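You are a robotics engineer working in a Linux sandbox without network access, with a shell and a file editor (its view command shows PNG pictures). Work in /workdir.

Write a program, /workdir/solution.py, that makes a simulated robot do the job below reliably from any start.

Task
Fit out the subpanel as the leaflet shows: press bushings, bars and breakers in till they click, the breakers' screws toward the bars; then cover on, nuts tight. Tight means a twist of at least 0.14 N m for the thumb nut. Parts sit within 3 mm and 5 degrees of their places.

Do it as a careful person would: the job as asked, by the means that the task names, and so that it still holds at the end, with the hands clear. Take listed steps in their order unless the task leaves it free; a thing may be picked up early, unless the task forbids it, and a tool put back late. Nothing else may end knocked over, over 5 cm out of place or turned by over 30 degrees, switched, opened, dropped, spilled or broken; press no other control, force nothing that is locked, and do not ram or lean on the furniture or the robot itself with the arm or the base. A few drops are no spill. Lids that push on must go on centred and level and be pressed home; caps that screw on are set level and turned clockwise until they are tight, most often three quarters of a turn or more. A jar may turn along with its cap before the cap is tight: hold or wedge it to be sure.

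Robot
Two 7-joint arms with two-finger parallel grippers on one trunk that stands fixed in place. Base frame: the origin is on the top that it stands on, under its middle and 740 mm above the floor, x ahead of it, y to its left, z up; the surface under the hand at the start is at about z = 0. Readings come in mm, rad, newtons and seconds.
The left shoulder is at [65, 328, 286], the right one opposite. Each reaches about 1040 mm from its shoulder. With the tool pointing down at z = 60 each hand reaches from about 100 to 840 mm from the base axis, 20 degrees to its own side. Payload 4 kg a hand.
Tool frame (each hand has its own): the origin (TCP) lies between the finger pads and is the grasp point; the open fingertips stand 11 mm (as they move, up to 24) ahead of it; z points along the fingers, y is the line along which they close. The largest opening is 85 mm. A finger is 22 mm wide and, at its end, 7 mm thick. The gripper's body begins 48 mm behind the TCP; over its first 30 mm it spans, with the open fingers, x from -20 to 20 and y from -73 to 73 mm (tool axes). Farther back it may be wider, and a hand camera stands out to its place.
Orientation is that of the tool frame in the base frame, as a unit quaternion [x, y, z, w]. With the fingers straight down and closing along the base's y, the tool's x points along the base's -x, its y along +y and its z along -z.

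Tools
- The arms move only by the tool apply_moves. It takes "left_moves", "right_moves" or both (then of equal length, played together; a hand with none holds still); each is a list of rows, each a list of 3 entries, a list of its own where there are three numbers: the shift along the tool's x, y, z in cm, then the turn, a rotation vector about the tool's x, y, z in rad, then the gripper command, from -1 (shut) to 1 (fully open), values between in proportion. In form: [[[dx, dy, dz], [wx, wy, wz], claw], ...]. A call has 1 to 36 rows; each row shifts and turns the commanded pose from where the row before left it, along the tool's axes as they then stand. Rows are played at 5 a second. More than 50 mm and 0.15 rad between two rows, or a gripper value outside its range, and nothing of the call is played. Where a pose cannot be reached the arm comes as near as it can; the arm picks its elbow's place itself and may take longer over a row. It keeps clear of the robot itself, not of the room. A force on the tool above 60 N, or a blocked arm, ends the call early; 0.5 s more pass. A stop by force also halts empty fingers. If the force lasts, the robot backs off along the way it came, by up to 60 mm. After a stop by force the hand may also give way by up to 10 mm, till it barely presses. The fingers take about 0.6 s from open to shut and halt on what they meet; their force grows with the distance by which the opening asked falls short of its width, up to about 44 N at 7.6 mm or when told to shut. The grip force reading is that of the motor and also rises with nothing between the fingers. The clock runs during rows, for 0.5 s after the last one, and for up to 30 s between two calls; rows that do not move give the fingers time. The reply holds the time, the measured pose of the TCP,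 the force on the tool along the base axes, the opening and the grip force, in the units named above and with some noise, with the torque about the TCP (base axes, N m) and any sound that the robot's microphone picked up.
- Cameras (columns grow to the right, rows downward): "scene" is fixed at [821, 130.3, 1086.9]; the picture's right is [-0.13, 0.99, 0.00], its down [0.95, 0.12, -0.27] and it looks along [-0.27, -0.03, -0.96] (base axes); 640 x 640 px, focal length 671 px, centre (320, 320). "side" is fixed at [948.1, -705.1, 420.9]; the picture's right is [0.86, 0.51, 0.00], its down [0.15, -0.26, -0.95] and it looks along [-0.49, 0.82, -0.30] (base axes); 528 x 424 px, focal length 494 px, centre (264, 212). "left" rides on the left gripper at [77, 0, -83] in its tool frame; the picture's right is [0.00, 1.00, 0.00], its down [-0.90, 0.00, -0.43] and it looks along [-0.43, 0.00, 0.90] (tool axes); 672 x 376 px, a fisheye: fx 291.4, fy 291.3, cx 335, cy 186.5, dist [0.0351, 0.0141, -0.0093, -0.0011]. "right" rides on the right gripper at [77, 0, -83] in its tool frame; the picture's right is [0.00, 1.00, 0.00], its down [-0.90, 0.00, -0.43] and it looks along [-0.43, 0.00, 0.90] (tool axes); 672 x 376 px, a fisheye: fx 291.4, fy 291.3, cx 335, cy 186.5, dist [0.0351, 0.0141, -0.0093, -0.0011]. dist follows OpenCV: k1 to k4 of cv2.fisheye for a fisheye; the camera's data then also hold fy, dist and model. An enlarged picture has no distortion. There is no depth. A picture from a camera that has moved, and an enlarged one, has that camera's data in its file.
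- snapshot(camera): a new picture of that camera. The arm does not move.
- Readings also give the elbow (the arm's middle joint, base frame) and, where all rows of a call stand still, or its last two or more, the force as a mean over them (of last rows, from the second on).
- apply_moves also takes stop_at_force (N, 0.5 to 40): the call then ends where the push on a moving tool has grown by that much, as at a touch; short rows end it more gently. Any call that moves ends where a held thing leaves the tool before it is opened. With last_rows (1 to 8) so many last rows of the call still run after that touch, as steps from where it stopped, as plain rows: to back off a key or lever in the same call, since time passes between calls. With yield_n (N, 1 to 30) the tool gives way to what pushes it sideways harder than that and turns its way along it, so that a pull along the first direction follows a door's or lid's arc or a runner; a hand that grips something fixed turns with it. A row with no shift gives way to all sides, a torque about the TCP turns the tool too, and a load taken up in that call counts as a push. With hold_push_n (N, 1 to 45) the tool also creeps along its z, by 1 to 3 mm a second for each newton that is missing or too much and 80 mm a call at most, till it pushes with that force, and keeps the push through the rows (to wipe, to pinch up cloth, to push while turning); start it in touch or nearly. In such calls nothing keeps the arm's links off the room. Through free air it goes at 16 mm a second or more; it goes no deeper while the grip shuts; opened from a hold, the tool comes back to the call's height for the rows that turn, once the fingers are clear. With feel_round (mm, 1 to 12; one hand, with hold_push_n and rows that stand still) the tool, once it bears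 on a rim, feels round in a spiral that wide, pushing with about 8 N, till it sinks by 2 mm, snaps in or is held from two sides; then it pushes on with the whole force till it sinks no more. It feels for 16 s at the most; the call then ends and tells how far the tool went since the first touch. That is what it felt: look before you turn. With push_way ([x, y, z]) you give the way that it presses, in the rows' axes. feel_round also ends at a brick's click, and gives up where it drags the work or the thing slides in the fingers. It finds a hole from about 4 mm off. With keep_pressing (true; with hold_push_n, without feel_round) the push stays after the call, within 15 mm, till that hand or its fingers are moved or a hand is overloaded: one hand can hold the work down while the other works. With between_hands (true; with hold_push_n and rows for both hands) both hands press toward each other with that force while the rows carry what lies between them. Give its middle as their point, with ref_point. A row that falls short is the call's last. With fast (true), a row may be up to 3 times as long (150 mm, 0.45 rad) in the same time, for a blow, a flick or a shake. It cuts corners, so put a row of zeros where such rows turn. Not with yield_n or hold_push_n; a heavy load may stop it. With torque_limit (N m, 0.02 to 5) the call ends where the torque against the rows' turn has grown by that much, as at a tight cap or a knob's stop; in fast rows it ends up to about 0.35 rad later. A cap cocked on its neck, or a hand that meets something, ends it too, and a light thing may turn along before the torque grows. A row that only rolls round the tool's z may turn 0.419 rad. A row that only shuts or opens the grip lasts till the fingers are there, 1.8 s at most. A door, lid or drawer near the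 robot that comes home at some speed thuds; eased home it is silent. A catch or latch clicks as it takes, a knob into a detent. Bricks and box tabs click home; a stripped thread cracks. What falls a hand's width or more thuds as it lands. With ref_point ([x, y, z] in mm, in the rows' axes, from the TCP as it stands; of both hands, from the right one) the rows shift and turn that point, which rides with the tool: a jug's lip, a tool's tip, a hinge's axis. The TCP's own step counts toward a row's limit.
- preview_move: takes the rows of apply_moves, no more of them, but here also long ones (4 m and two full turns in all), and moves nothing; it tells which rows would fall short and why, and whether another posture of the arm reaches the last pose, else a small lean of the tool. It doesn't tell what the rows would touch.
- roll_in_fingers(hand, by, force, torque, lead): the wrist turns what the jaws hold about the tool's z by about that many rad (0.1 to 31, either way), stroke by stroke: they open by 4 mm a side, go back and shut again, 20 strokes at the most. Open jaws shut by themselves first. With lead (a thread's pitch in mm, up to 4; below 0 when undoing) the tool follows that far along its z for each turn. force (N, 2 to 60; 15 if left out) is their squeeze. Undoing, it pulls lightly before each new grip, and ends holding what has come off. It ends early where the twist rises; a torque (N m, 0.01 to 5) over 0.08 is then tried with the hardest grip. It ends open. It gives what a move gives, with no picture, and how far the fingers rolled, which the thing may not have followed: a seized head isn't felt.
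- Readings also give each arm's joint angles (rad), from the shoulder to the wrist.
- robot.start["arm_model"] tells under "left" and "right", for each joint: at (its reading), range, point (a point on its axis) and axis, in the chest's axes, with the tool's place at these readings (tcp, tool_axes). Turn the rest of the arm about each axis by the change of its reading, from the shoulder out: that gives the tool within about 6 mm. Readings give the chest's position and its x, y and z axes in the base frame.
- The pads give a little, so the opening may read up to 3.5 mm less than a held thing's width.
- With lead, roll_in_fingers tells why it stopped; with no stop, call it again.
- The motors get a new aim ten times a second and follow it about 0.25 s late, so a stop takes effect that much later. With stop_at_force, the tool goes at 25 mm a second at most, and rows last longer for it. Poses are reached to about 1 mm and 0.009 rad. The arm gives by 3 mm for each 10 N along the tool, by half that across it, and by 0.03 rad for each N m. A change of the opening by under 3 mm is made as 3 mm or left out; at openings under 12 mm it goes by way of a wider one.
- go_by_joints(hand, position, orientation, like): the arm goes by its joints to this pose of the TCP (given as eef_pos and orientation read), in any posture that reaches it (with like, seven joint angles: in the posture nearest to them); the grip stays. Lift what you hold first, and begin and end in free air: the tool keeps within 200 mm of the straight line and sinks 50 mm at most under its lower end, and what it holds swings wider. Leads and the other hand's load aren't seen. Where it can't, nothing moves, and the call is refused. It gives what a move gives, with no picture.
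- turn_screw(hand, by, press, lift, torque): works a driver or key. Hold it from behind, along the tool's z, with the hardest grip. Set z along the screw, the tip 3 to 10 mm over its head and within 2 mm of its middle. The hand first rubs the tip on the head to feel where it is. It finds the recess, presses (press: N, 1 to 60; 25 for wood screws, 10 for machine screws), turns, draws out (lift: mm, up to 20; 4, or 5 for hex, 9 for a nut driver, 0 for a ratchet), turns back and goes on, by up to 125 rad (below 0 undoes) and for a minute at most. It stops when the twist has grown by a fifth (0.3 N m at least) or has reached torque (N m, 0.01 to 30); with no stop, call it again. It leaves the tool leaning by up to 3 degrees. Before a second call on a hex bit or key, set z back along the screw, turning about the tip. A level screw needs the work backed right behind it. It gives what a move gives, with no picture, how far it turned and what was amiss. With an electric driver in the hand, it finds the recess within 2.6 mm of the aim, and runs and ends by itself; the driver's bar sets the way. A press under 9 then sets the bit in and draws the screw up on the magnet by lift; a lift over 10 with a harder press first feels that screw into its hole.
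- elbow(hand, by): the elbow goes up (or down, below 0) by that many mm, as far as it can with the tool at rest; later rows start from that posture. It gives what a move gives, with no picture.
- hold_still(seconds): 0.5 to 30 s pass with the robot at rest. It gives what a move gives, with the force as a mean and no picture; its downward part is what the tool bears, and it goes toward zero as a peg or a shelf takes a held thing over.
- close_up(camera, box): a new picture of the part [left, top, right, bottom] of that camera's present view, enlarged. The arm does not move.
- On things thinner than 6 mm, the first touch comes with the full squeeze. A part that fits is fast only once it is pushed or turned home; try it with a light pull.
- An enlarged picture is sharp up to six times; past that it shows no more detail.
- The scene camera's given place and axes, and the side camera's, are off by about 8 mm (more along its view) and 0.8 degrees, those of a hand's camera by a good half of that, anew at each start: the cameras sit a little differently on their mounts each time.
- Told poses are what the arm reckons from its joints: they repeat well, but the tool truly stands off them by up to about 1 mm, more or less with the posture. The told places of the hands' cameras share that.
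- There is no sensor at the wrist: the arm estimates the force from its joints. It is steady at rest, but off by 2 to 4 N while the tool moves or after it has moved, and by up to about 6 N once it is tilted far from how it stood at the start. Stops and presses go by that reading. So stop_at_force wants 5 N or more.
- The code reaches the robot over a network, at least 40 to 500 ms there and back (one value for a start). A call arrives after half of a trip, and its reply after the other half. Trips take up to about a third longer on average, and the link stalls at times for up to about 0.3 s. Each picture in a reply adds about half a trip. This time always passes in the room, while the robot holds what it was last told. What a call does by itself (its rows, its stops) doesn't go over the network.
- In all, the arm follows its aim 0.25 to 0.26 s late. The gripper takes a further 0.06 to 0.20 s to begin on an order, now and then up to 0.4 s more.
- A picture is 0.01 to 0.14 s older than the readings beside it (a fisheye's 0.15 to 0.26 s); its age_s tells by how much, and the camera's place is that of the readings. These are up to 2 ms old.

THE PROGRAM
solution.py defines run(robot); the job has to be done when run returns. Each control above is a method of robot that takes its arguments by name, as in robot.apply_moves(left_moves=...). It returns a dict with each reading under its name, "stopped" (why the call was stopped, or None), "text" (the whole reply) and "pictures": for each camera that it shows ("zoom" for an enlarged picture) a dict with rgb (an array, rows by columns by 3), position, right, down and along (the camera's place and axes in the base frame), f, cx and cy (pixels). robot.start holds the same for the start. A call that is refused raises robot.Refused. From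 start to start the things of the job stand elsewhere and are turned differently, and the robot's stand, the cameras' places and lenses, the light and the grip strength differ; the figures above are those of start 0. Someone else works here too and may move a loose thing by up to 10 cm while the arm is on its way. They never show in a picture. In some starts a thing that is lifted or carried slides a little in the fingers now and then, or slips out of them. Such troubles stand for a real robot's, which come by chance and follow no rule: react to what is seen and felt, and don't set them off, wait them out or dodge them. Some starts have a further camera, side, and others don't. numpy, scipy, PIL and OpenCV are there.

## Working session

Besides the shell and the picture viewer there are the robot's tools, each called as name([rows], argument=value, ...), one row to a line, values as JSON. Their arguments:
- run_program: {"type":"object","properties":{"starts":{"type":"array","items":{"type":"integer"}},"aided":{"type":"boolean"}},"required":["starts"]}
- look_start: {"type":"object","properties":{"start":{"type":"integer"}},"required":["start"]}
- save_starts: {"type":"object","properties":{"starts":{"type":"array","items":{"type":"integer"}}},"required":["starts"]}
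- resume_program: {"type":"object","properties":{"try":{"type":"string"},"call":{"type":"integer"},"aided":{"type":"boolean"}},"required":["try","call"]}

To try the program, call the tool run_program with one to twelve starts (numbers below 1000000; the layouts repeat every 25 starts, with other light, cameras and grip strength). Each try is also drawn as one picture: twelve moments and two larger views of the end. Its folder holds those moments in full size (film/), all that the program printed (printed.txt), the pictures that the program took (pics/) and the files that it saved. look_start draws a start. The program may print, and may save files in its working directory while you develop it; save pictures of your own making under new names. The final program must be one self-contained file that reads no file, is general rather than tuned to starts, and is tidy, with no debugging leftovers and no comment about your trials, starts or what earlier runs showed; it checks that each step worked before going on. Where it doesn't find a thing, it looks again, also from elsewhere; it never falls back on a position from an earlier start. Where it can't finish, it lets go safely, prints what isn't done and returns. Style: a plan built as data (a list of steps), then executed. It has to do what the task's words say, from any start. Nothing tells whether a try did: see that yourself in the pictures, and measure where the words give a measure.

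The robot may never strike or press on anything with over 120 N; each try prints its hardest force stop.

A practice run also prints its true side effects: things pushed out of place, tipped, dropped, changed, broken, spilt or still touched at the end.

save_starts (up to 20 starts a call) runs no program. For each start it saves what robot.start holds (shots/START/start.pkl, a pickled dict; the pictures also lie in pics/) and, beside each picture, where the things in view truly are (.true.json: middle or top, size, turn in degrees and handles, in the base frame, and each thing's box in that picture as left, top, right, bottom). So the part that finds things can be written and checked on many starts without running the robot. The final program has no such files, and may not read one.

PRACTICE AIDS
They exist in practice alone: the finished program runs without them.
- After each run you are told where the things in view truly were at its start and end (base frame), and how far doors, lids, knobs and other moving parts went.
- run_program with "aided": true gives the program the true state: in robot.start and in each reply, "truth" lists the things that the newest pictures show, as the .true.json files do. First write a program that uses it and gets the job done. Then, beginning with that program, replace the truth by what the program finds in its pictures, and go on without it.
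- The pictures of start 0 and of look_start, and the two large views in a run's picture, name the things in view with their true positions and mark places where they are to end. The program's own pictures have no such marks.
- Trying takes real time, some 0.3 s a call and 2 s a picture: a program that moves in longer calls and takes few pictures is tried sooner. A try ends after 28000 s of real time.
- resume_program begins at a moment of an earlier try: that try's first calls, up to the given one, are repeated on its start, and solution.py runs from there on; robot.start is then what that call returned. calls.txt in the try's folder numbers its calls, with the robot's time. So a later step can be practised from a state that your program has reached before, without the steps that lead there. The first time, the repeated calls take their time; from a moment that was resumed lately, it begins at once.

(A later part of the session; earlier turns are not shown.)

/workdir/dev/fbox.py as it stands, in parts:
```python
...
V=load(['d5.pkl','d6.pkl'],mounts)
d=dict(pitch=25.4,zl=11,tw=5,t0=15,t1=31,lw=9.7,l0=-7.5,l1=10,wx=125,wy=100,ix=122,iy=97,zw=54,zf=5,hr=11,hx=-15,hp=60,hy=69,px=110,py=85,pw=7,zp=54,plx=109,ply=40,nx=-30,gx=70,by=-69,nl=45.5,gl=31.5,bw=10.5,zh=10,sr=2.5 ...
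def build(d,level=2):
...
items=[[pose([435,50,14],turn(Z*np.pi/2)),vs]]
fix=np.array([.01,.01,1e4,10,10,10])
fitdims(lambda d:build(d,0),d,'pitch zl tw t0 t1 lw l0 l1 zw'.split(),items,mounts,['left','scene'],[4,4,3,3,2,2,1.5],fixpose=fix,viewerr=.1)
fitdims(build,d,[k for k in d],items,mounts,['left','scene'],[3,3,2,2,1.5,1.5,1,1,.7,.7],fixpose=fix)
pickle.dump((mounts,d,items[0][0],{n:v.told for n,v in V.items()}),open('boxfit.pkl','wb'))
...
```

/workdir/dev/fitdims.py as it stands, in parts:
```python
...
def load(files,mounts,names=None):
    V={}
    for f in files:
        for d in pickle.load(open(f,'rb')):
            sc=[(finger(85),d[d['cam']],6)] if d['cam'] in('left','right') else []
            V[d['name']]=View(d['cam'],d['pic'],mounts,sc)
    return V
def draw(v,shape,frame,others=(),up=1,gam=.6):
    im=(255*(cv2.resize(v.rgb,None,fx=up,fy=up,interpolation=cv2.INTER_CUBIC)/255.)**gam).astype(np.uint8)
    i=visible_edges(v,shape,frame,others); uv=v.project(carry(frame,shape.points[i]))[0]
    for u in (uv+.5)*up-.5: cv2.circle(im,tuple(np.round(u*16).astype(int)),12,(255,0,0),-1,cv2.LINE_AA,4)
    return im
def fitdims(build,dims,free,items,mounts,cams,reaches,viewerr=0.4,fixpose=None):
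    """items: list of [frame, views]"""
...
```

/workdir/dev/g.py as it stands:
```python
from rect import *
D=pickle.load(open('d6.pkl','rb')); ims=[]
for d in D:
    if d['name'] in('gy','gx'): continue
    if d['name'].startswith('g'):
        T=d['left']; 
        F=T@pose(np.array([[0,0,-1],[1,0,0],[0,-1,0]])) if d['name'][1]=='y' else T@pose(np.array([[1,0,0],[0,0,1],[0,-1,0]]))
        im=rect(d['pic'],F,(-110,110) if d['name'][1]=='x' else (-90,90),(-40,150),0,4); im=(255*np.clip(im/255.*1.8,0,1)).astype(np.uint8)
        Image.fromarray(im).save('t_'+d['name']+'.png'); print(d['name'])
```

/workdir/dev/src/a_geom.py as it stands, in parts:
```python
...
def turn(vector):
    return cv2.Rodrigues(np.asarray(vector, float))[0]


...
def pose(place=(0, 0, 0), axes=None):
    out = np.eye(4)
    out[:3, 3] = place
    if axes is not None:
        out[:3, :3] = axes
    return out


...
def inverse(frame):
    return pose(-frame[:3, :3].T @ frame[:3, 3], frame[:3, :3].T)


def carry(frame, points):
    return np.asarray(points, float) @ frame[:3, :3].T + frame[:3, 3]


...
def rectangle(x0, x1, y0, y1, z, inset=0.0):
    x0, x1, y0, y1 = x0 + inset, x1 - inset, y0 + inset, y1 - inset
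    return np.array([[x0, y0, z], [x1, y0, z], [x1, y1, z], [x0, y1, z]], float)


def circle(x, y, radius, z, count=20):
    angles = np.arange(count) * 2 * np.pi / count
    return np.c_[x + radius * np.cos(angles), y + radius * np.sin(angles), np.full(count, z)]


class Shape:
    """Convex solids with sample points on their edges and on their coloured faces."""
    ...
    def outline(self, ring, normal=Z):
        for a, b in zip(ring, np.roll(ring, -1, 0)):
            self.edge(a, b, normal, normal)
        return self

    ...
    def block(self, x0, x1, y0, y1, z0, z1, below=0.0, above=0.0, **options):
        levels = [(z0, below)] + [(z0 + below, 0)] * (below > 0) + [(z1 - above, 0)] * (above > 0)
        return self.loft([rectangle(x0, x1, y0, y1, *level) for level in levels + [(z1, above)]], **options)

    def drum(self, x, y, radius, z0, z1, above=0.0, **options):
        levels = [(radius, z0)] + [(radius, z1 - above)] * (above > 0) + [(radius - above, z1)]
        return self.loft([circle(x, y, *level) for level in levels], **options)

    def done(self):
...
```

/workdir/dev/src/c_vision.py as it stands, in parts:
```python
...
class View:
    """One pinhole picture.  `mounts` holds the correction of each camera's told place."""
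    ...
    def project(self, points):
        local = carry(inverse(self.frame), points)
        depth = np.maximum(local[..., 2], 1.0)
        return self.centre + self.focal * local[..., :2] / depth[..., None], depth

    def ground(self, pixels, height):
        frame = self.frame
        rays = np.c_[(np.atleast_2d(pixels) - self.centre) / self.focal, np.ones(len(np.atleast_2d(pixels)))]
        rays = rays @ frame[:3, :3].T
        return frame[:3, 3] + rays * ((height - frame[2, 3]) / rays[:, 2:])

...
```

View /workdir/dev/a.png

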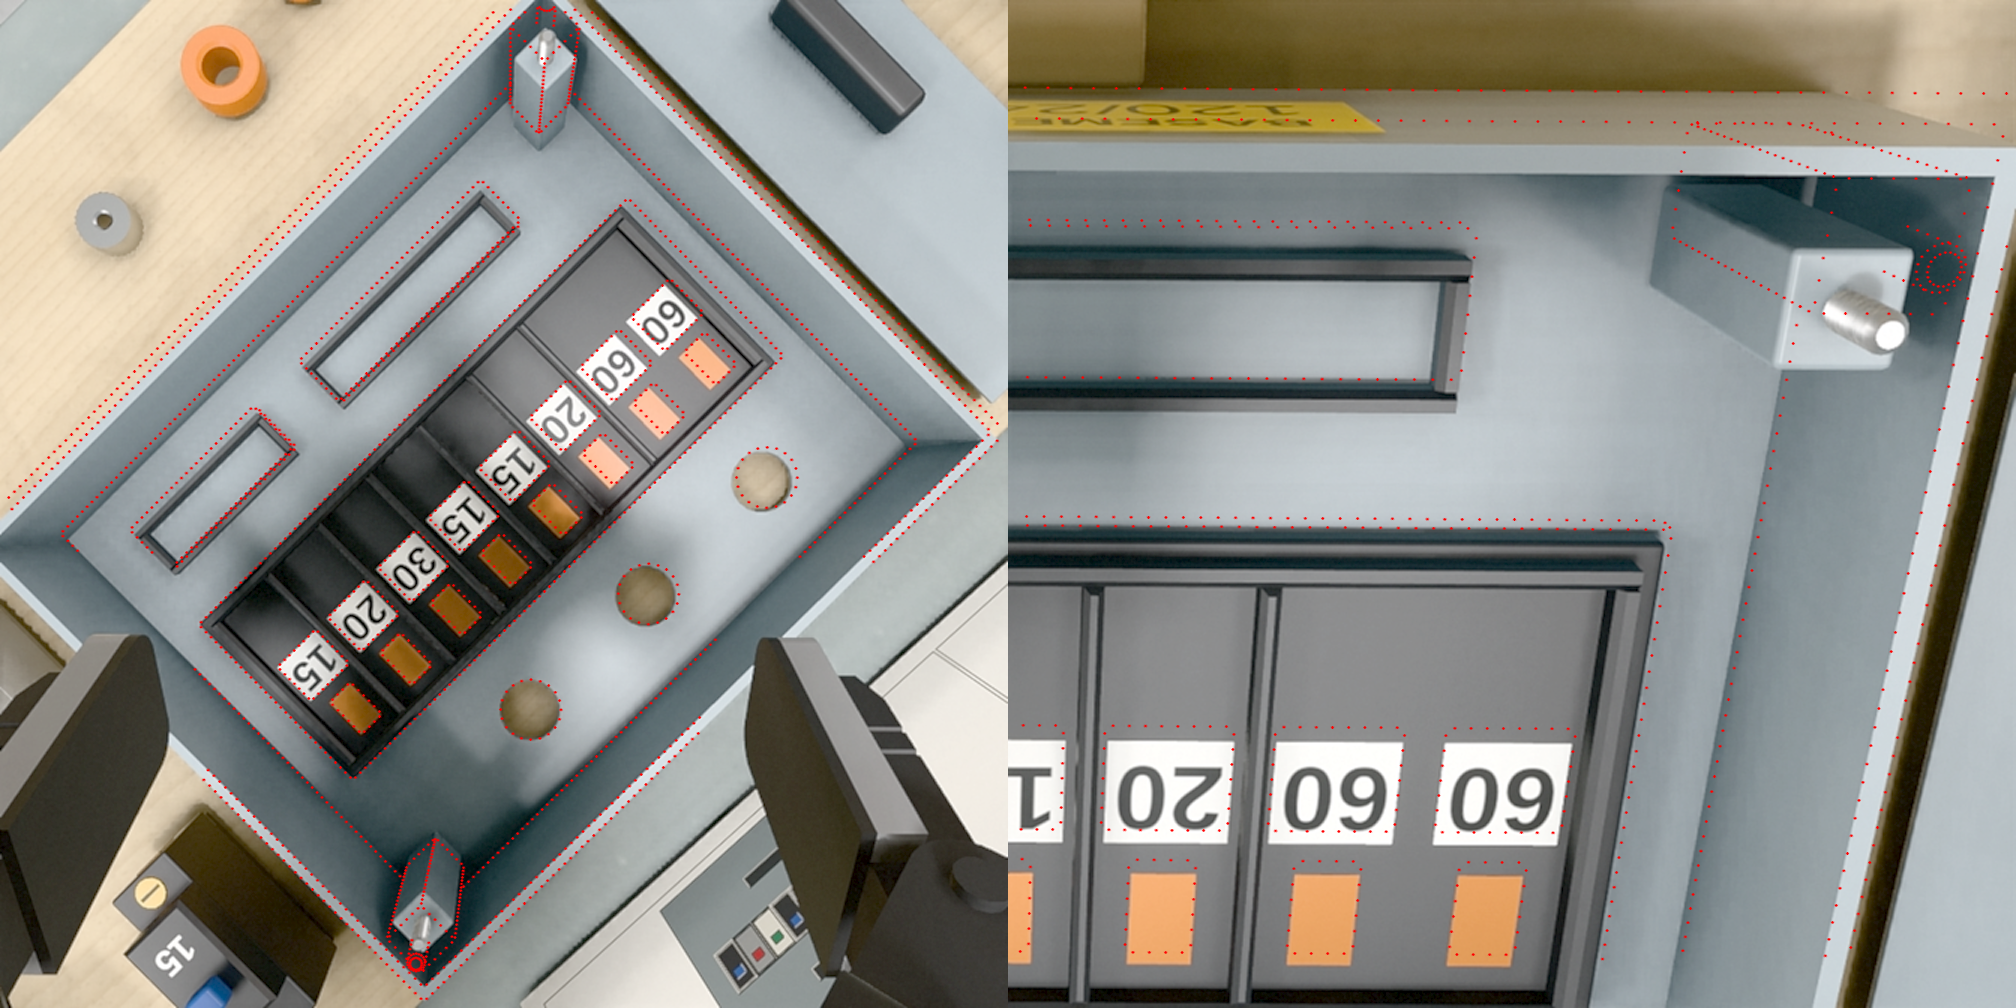

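```bash
cd /workdir/dev; cat > cal1.py <<'E'
from fitdims import *
from scipy.optimize import least_squares
mounts={'left':pose([6.85,1.85,-4.02],turn([-.008,0,-.0066]))@pose([0,2,4]),'scene':pose([1.8,-1.4,7],turn([.002,.011,.0016])),'right':np.eye(4),'side':np.eye(4)}
V=load(['d5.pkl','d6.pkl'],mounts)
for n in ('004','007','010','012'):
    P='../runs/004_start0/pics/'; p={k:np.array(v) for k,v in json.load(open(P+n+'_zoom.json')).items()}; p['rgb']=np.array(Image.open(P+n+'_zoom.png').convert('RGB')); V[n]=View('left',p,mounts)
Tb=pose([435,50,14],turn(Z*np.pi/2)); ob=[]
for nm in ('box0','box2','box3','box5','box6','scenebox','004','007','010','012','boxa0','boxb3'):
    v=V[nm]; im=v.rgb.astype(int); m=((im[...,0]-im[...,2]>45)&(im[...,0]-im[...,1]>35)).astype(np.uint8)
    n,l,st,c=cv2.connectedComponentsWithStats(m)
    for k in range(1,n):
        Xp=carry(inverse(Tb),v.ground(c[k],25))[0]
        if st[k,4]>200 and abs(Xp[1]-23)<8 and abs(Xp[0])<100 and st[k,1]>2: ob.append((v,round(Xp[0]/25.3+3.5),c[k]))
man=[('box2',(363,27),0),('box3',(96,122),0),('boxa0',(589,223),0),('box2',(280,627),1),('box3',(474,552),1),('boxb3',(444,623),1),
('box2',(661,293),2),('box3',(586,76),2),('box2',(278,660),3),('box3',(503,558),3),('boxb3',(509,635),3),('004',(586,407),4),('box3',(145,557),4),('010',(116,423),4),
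('box2',(507,321),5),('box3',(462,183),5),('012',(465,303),5),('007',(192,289),5),('boxa0',(600,167),6),('box3',(92,99),6),('004',(67,358),6),
('boxa0',(433,120),7),('box2',(412,139),8),('box3',(238,113),8),('004',(104,253),8),('boxa0',(437,355),8),('012',(568,81),8)]
man=[m for m in man if m[2]!=7]
def res(x):
    mounts['left']=pose(x[:3],turn(x[3:6]/1000)); mounts['scene']=pose(x[6:9],turn(x[9:12]/1000)); r=[]
    for v,k,c in ob: r+=list(v.project(carry(Tb,[(k-3.5)*x[12]+x[15],x[13],x[14]]))[0]-c)
    for nm,c,k in man: r+=list((V[nm].project(carry(Tb,x[16+3*k:19+3*k]))[0]-c)*.3)
    return np.r_[r,x[:3]/4*.1,x[3:6]/8*.1,x[6:9]/8*.1,x[9:12]/14*.1]
s=least_squares(res,np.r_[np.zeros(12),25.2,23,10,0,np.tile([0,0,30],9)],loss='soft_l1')
print(np.round(s.x[:16],2),'\n',s.x[16:].reshape(-1,3).round(1),np.round(res(s.x),1))
pickle.dump(mounts,open('m1.pkl','wb'))
E
python3 cal1.py
```

```text
[ 7.09  1.34 -5.03 -9.03 -0.83 -6.38  0.25  0.12 -8.54  1.06 12.93  1.83
 25.36 23.44 11.67  0.48] 
 [[-107.5  -80.4   68.3]
 [ 106.7   82.9   69.6]
 [-124.3  101.7   53.7]
 [ 123.9  100.5   56.5]
 [ 125.   -97.7   56.5]
 [ -74.6   69.6    4.7]
 [-115.1  -86.4   51.6]
 [  15.8   -6.    86.7]
 [-107.2  -38.6    8.8]] [ -0.1  -0.5  -0.1  -0.4  -0.5  -0.6  -0.4  -0.1  -0.6  -0.5  -0.5  -0.4
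  -0.5  -0.1  -0.5  -0.3  -0.8  -0.   -0.5   0.1  -0.5  -0.1  -0.5   0.5
  -0.   -0.   -0.2  -0.3  -0.1  -0.4   1.3   0.   -0.3   0.7  -0.    0.1
   0.3   0.2   0.2   0.3   0.   -0.    0.1  -0.3  -0.1   0.2   0.1  -0.3
  -0.7   0.1  -1.2   0.5  -0.7   0.2  -0.4  -0.1  -0.2  -0.2  -0.8   0.1
  -0.7   0.2  -0.7  -0.2   0.6  -0.5   0.6  -0.5   0.4  -0.4   0.4  -0.4
   0.5  -0.4   0.5  -0.4   0.5  -0.4   0.5  -0.3   0.1  -0.   -0.    0.1
  -0.1   0.    0.   -0.   -0.   -0.    0.    0.    0.   -0.    0.    0.
   0.6  -0.1   0.4  -0.7   0.1  -0.6   0.   -0.1   0.1  -1.1   0.1  -0.6
   0.1  -0.7  -0.   -0.6  -0.6   0.9  -0.4   1.2  -0.6   0.5  -0.2   0.8
  -0.3   0.7  -0.2   0.8   0.4   0.    2.1  -0.1   0.6  -0.    0.1   0.
   0.   -0.1  -0.   -0.5   0.    0.2   0.2  -0.1   0.3  -0.1  -0.    0.6
  -0.3   0.5  -0.   -0.1   0.   -0.3   0.2  -0.2 -13.1   0.3   0.7   0.1
   0.8   0.    0.8   0.3  -0.3   0.6   0.1   0.2   0.1   0.3   0.3   0.1
   0.3  -1.    0.5   0.2  -0.1  -0.1  -0.1  -0.1   0.4   0.3  -0.1  -0.1
   0.3   0.2  -0.3  -0.    1.5   1.1  -1.5  -0.2  -0.2   0.    0.   -0.
   0.8  -0.2  -0.7   0.1  -0.2  -0.1  -0.1  -0.1  -0.2   0.2  -0.1   0.1
   0.2   0.1   1.   -0.5   1.9   5.9   0.1  -0.5  -0.2  -0.6   0.8  -0.4
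  -0.3   0.5   0.2  -0.8   0.2   0.   -0.1  -0.1  -0.   -0.1   0.    0.
  -0.1   0.    0.1   0. ]
```

```bash
cd /workdir/dev; python3 - <<'E'
s=open('fbox.py').read()
s=s.replace("V=load(","mounts=pickle.load(open('m1.pkl','rb'))\nV=load(")
s=s.replace("zl=11,","zl=11,").replace("zw=54","zw=55").replace("px=110,py=85","px=107.5,py=82").replace("zp=54","zp=55").replace("plx=109,ply=40","plx=107.5,ply=39.5").replace("cy=0","cy=1.5").replace("by=-69","by=-68")
s=s.replace("fix=np.array([.01,.01,1e4,10,10,10])","fix=np.array([.01,.01,1e4,1e9,1e9,10])").replace("[4,4,3,3,2,2,1.5],fixpose=fix,viewerr=.1","[3,3,2,2,1.5],fixpose=fix,viewerr=.3")
s=s.replace("[k for k in d]","[k for k in d if k not in('wx','wy')]")
open('fbox.py','w').write(s)
E
python3 fbox.py
```

```text
{'pitch': 25.38, 'zl': 11.58, 'tw': 5.19, 't0': 13.83, 't1': 30.18, 'lw': 9.67, 'l0': -8.6, 'l1': 8.74, 'zw': 54.96}
rms [0.21 0.11 0.17 0.11 0.17 0.18 0.17 0.11 0.13 0.21]
[433.57  50.36  14.  ] [ 0.  -0.  89.8]
left [ 6.79  1.84 -4.63] [-6.8  0.2 -2.7]
scene [  6.76 -43.55 -12.03] [-37.5   6.8   6.3]
per view [0.34 0.3  0.13 0.47 0.41 0.22 0.19 0.08 0.13 0.02]
{'pitch': 25.37, 'zl': 12.16, 'tw': 5.2, 't0': 13.77, 't1': 30.14, 'lw': 9.69, 'l0': -8.72, 'l1': 8.68, 'ix': 121.77, 'iy': 96.8, 'zw': 55.83, 'zf': 6.7, 'hr': 11.14, 'hx': -14.97, 'hp': 59.88, 'hy': 67.81, 'px': 107.89, 'py': 81.91, 'pw': 6.82, 'zp': 55.42, 'plx': 107.55, 'ply': 39.23, 'nx': -30.18, 'gx': 70.61, 'by': -68.47, 'nl': 45.71, 'gl': 32.24, 'bw': 10.01, 'zh': 7.81, 'sr': 2.45, 'zs': 69.08, 'cy': 0.52}
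rms [0.1  0.09 0.1  0.1  0.1  0.1  0.1  0.13 0.07 0.14]
[433.45  50.26  14.  ] [ 0.   -0.   89.85]
left [ 7.    1.78 -5.24] [-7.6 -0.3 -4. ]
scene [  8.08 -48.26 -11.07] [-41.2   5.6   5.6]
per view [0.31 0.03 0.17 0.1  0.32 0.1  0.16 0.14 0.05 0.01]
```

View /workdir/dev/a.png

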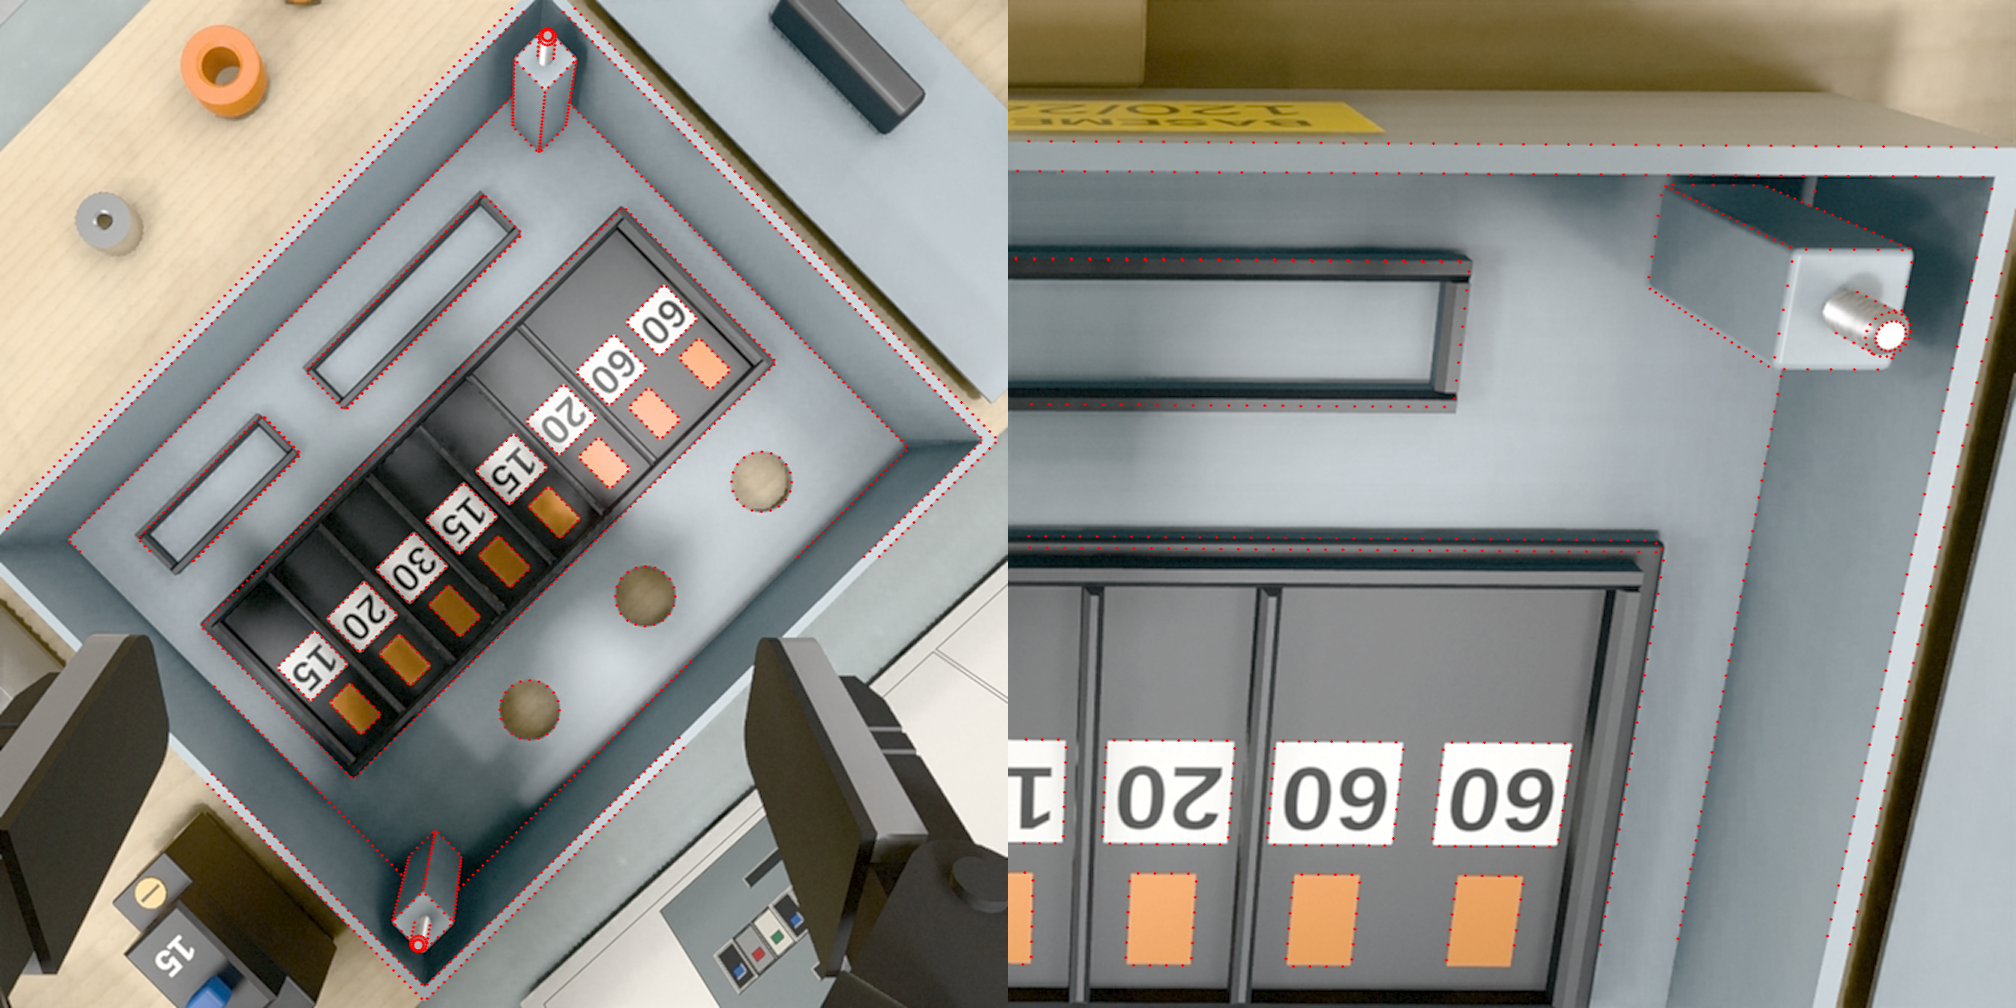

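```bash
cd /workdir/dev; cat > fparts.py <<'E'
from fitdims import *
mounts,d,Tb,told=pickle.load(open('boxfit.pkl','rb'))
V=load(['d5.pkl','d6.pkl'],mounts)
for n in V: V[n].told=told[n]
def hold(d):
    s=Shape(2.5); g=type('g',(),d)
    for x,l in((g.nx,g.nl),(g.gx,g.gl)):
        s.block(x-l-g.t,x+l+g.t,g.by-g.bw-g.t,g.by+g.bw+g.t,6,g.zh,edges=False); s.solids.pop()
        s.outline(rectangle(x-l,x+l,g.by-g.bw,g.by+g.bw,6)); s.outline(rectangle(x-l-g.t,x+l+g.t,g.by-g.bw-g.t,g.by+g.bw+g.t,6))
        s.outline(rectangle(x-l-g.t,x+l+g.t,g.by-g.bw-g.t,g.by+g.bw+g.t,g.zh))
        for sg in(1,-1):
            s.block(x-l-g.t,x+l+g.t,*sorted((g.by+sg*g.bw,g.by+sg*(g.bw+g.t))),6,g.zh-.8,edges=False)
            s.block(*sorted((x+sg*l,x+sg*(l+g.t))),g.by-g.bw,g.by+g.bw,6,g.zh-.8,edges=False)
    return s.done()
h=dict(nx=-30,gx=70,nl=42.6,gl=28.6,by=-68,bw=7.6,t=3,zh=11)
items=[[Tb,[V[n] for n in('box0','box2','box3','box5','box6','boxa0','boxa3')]]]
fitdims(hold,h,list(h),items,mounts,[],[1.5,1.5,1,1,.7,.7],viewerr=.02,fixpose=np.full(6,1e9))
ims=[draw(V['boxa3'],hold(h),Tb)]
def brk(d,W=12.5):
    s=Shape(2); g=type('g',(),d); w=g.w+W-12.5
    s.block(-w+g.fx,w-g.fx,-g.l+g.fy,g.l-g.fy,0,g.zf,below=g.fb).block(-w,w,-g.l,g.l,g.zf,g.zb).block(-w+g.nx,w-g.nx,-g.nl,g.nl,g.zb,g.zn,above=g.nb)
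    s.block(-w+g.tx,w-g.tx,g.t0,g.t1,g.zn,g.zt)
    for x in ([0] if W<20 else [-12.7,12.7]):
        s.drum(x,g.sy,g.sr,g.zb,g.zs,foot=False)
        s.outline(np.array([[x-g.qw,-g.l-.2,g.q0],[x+g.qw,-g.l-.2,g.q0],[x+g.qw,-g.l-.2,g.q1],[x-g.qw,-g.l-.2,g.q1]]),-Y)
    return s.done()
b=dict(w=12.4,l=36,fx=1.5,fy=1.5,zf=8,fb=1.4,zb=44,nx=0,nl=22,zn=58,nb=1.4,tx=7.5,t0=1.8,t1=11,zt=65,sy=-29,sr=5,zs=45,qw=5,q0=20,q1=35)
up=lambda p:pose(p,turn(Z*np.pi/2))
def lying(c,yaw,side): return pose(c,turn(Z*yaw*DEG)@turn(Y*side*np.pi/2))@pose([0,0,-32.5])
best=None
for yaw,side in product(range(-31,329,90),(1,-1)):
    F=lying([496,467,12.4],yaw,side); t=carry(F,[0,6,62]); u=V['lying'].project(t)[0]
    if np.hypot(*(u-[453,336]))<25: print(yaw,side); best=F
items=[[best,[V['lying'],V['lying2']]],[up([513.5,220,14]),[V['wh90'],V['up180']]],[up([513.5,275,14]),[V['up180']]]]
fitdims(brk,b,[],items,mounts,[],[4,3,3,2,2],viewerr=.1)
fitdims(brk,b,[k for k in b if k not in('l',)],items,mounts,[],[2,2,1.5,1.5,1,1,.7,.7])
ims+=[draw(V['lying'],brk(b),items[0][0]),draw(V['wh90'],brk(b),items[1][0])]
items=[[up([388.5,355,14]),[V['dbl90'],V['dbl180']]]]; b2=dict(b)
fitdims(lambda d:brk(d,25.2),b2,['w','tx','nx'],items,mounts,[],[3,3,2,2,1.5,1,1])
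ims.append(draw(V['dbl180'],brk(b2,25.2),items[0][0]))
def bar(d,L=28,n=6):
    s=Shape(2); g=type('g',(),d)
    s.block(-L,L,-g.w,g.w,0,g.zb,below=g.fb).block(-L+g.e,L-g.e,-g.tw,g.tw,g.zb,g.zt)
    for k in range(n):
        x=(k-(n-1)/2)*g.p; s.drum(x,0,g.sr,g.zt,g.zs,foot=False)
        for sg in(1,-1): c=circle(x,g.hz,g.hr,sg*(g.tw+.1),8); s.outline(c[:,[0,2,1]],sg*Y)
    return s.done()
g=dict(w=7,zb=9,fb=1.4,e=2,tw=6,zt=20,p=8.3,sr=2.6,zs=21,hz=14.5,hr=2)
for yaw,side in product((-142,38),(1,-1)):
    F=pose([646.5,372,21],turn(Z*yaw*DEG)@turn(X*side*94*DEG))@pose([0,0,-10.5])
    u=V['gbar90'].project(carry(F,[0,0,18]))[0]
    if u[1]>290: best=F; print(yaw,side,u)
items=[[best,[V['gbar90'],V['gbar0']]]]
fitdims(bar,g,[],items,mounts,[],[4,3,3,2,2],viewerr=.1)
fitdims(bar,g,list(g),items,mounts,[],[2,2,1.5,1,1,.7,.7])
ims.append(draw(V['gbar0'],bar(g),items[0][0]))
items=[[up([608.5,255,14]),[V['nbar90'],V['nbar180'],V['nbar0']]]]; g2=dict(g)
fitdims(lambda d:bar(d,42,9),g2,['p','e','sr'],items,mounts,[],[3,2,1.5,1,1,.7,.7])
ims.append(draw(V['nbar0'],bar(g2,42,9),items[0][0]))
Image.fromarray(np.vstack([np.hstack(ims[:3]),np.hstack(ims[3:])])).save('a.png')
E
python3 fparts.py
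```

```text
{'nx': -30.03, 'gx': 70.18, 'nl': 42.9, 'gl': 29.12, 'by': -68.54, 'bw': 8.19, 't': 2.39, 'zh': 9.77}
rms [0.2  0.13 0.13 0.28 0.22 0.08 0.11]
[433.45  50.26  14.  ] [ 0.   -0.   89.85]
per view [0. 0. 0. 0. 0. 0. 0.]
-31 -1
{}
rms [0.31 0.32 0.31 0.33 0.15]
[523.31 451.02   9.79] [-23.68 -85.46 -24.67]
[513.67 221.61  13.87] [4.700e-01 7.000e-02 9.016e+01]
[513.53 276.4   12.45] [-0.21  0.1  89.9 ]
per view [0.07 0.07 0.22 0.22]Traceback (most recent call last):
  File "/workdir/dev/fparts.py", line 36, in <module>
    fitdims(brk,b,[k for k in b if k not in('l',)],items,mounts,[],[2,2,1.5,1.5,1,1,.7,.7])
    ~~~~~~~^^^^^^^^^^^^^^^^^^^^^^^^^^^^^^^^^^^^^^^^^^^^^^^^^^^^^^^^^^^^^^^^^^^^^^^^^^^^^^^^
  File "/workdir/dev/fitdims.py", line 27, in fitdims
    sh=build(dims); dP=[(build({**dims,n:dims[n]+1e-3}).points-sh.points)/1e-3 for n in names]
  File "/workdir/dev/fparts.py", line 21, in brk
    s.block(-w+g.fx,w-g.fx,-g.l+g.fy,g.l-g.fy,0,g.zf,below=g.fb).block(-w,w,-g.l,g.l,g.zf,g.zb).block(-w+g.nx,w-g.nx,-g.nl,g.nl,g.zb,g.zn,above=g.nb)
    ~~~~~~~^^^^^^^^^^^^^^^^^^^^^^^^^^^^^^^^^^^^^^^^^^^^^^^^^^^^^
  File "<string>", line 120, in block
TypeError: can't multiply sequence by non-int of type 'numpy.bool'
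```

View /workdir/dev/a.png

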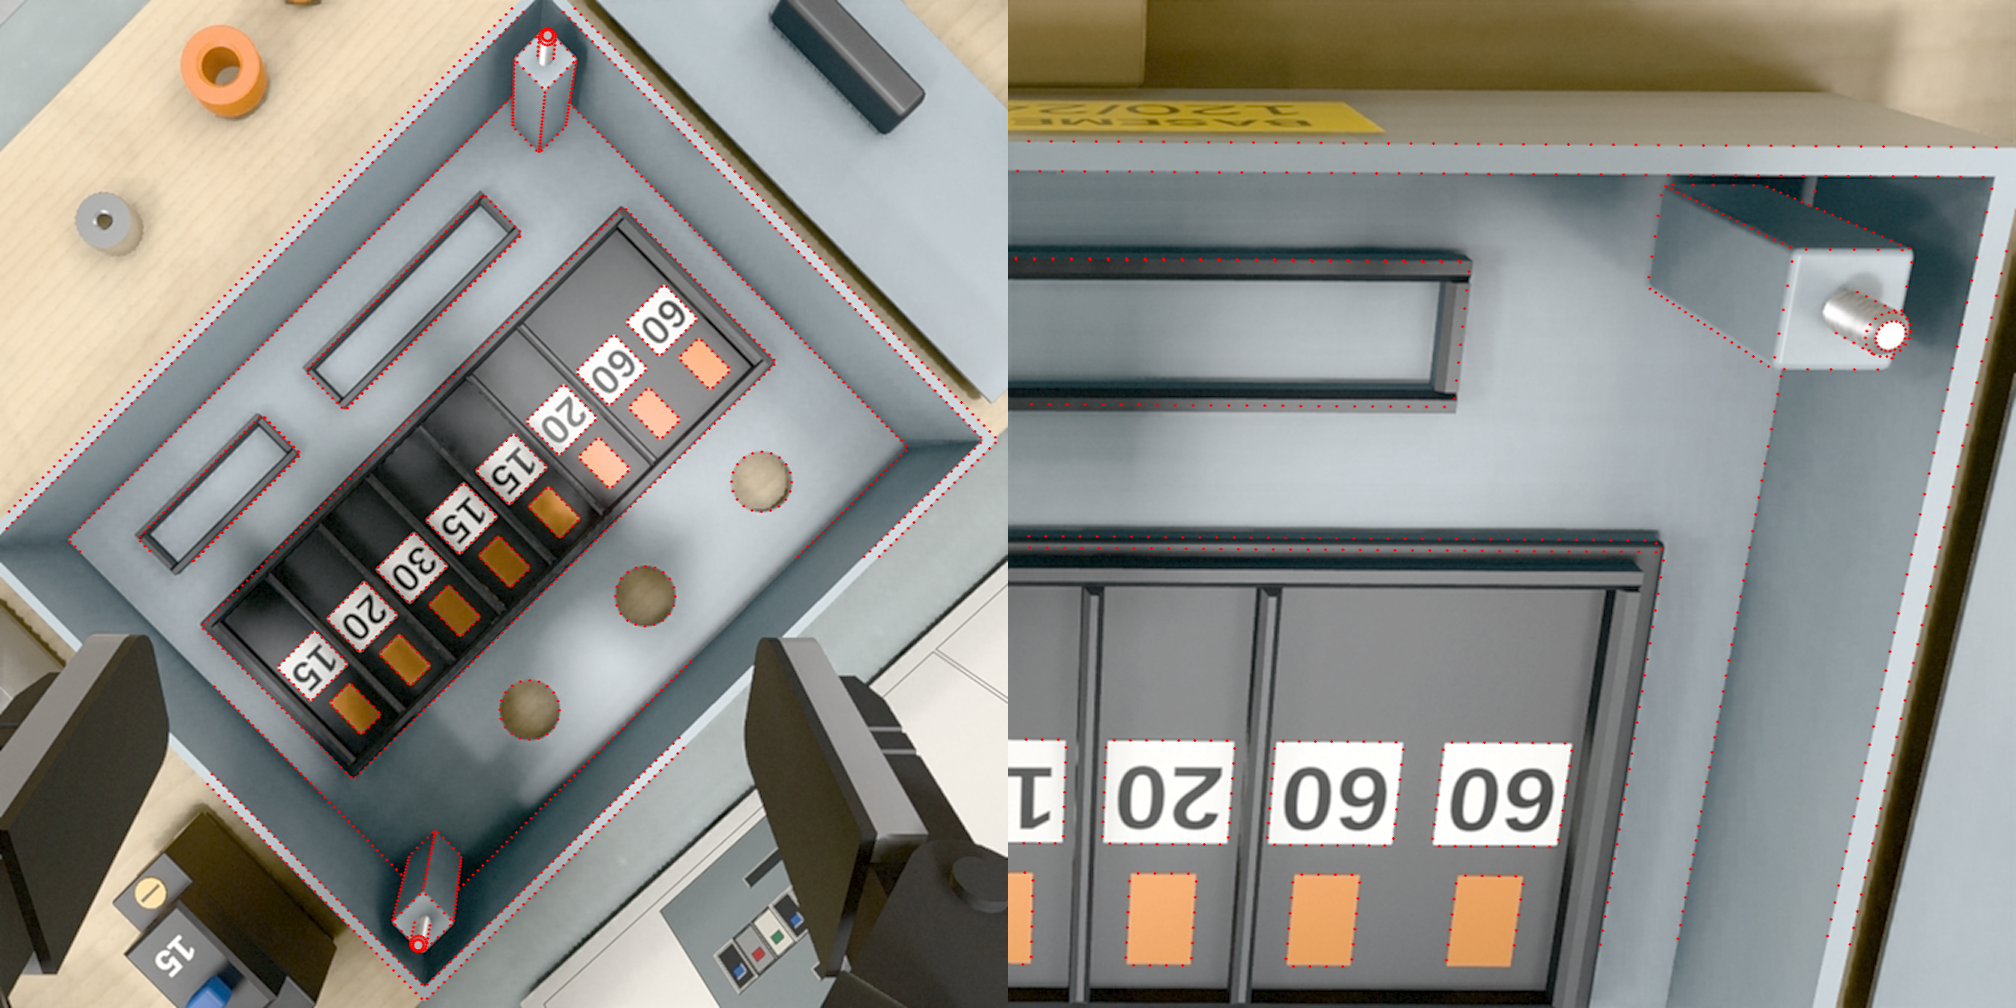

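```bash
cd /workdir/dev; sed -i 's/\* (below > 0)/* bool(below)/; s/\* (above > 0)/* bool(above)/g' src/a_geom.py; python3 fparts.py && echo OK
```

```text
{'nx': -30.03, 'gx': 70.18, 'nl': 42.9, 'gl': 29.12, 'by': -68.54, 'bw': 8.19, 't': 2.39, 'zh': 9.77}
rms [0.2  0.13 0.13 0.28 0.22 0.08 0.11]
[433.45  50.26  14.  ] [ 0.   -0.   89.85]
per view [0. 0. 0. 0. 0. 0. 0.]
-31 -1
{}
rms [0.31 0.32 0.31 0.33 0.15]
[523.31 451.02   9.79] [-23.68 -85.46 -24.67]
[513.67 221.61  13.87] [4.700e-01 7.000e-02 9.016e+01]
[513.53 276.4   12.45] [-0.21  0.1  89.9 ]
per view [0.07 0.07 0.22 0.22]
{'w': 12.4, 'fx': 2.42, 'fy': 2.53, 'zf': 7.0, 'fb': -0.01, 'zb': 43.38, 'nx': -0.06, 'nl': 22.09, 'zn': 57.41, 'nb': 1.44, 'tx': 7.36, 't0': 2.44, 't1': 10.72, 'zt': 64.78, 'sy': -29.09, 'sr': 5.25, 'zs': 43.67, 'qw': 5.11, 'q0': 19.4, 'q1': 34.1}
rms [0.1  0.09 0.1  0.11 0.09]
[522.83 451.24   9.96] [-23.95 -86.49 -24.91]
[513.78 221.47  13.77] [-0.13  0.19 89.99]
[513.78 276.58  12.72] [-0.34 -0.15 89.9 ]
per view [0.11 0.11 0.26 0.26]
{'w': 12.26, 'tx': 7.01, 'nx': -0.25}
rms [0.12 0.13]
[388.56 355.61  12.19] [-1.800e-01 -2.000e-02  8.989e+01]
per view [0.38 0.38]
-142 1 [337.54070716 317.0895552 ]
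38 -1 [337.54070716 317.0895552 ]
{}
rms [0.2 0.2]
[653.08 363.56  21.49] [-90.2  -29.86  29.3 ]
per view [0.01 0.01]
{'w': 7.06, 'zb': 9.11, 'fb': 1.2, 'e': 2.35, 'tw': 6.15, 'zt': 20.4, 'p': 8.0, 'sr': 3.0, 'zs': 20.75, 'hz': 14.5, 'hr': 2.07}
rms [0.05 0.05]
[653.21 363.68  21.14] [-89.84 -30.41  28.63]
per view [0.06 0.06]
{'p': 8.48, 'e': 2.52, 'sr': 2.81}
rms [0.06 0.09 0.15]
[608.22 255.56  14.56] [ 0.59  0.17 89.85]
per view [0.12 0.17 0.18]
OK
```

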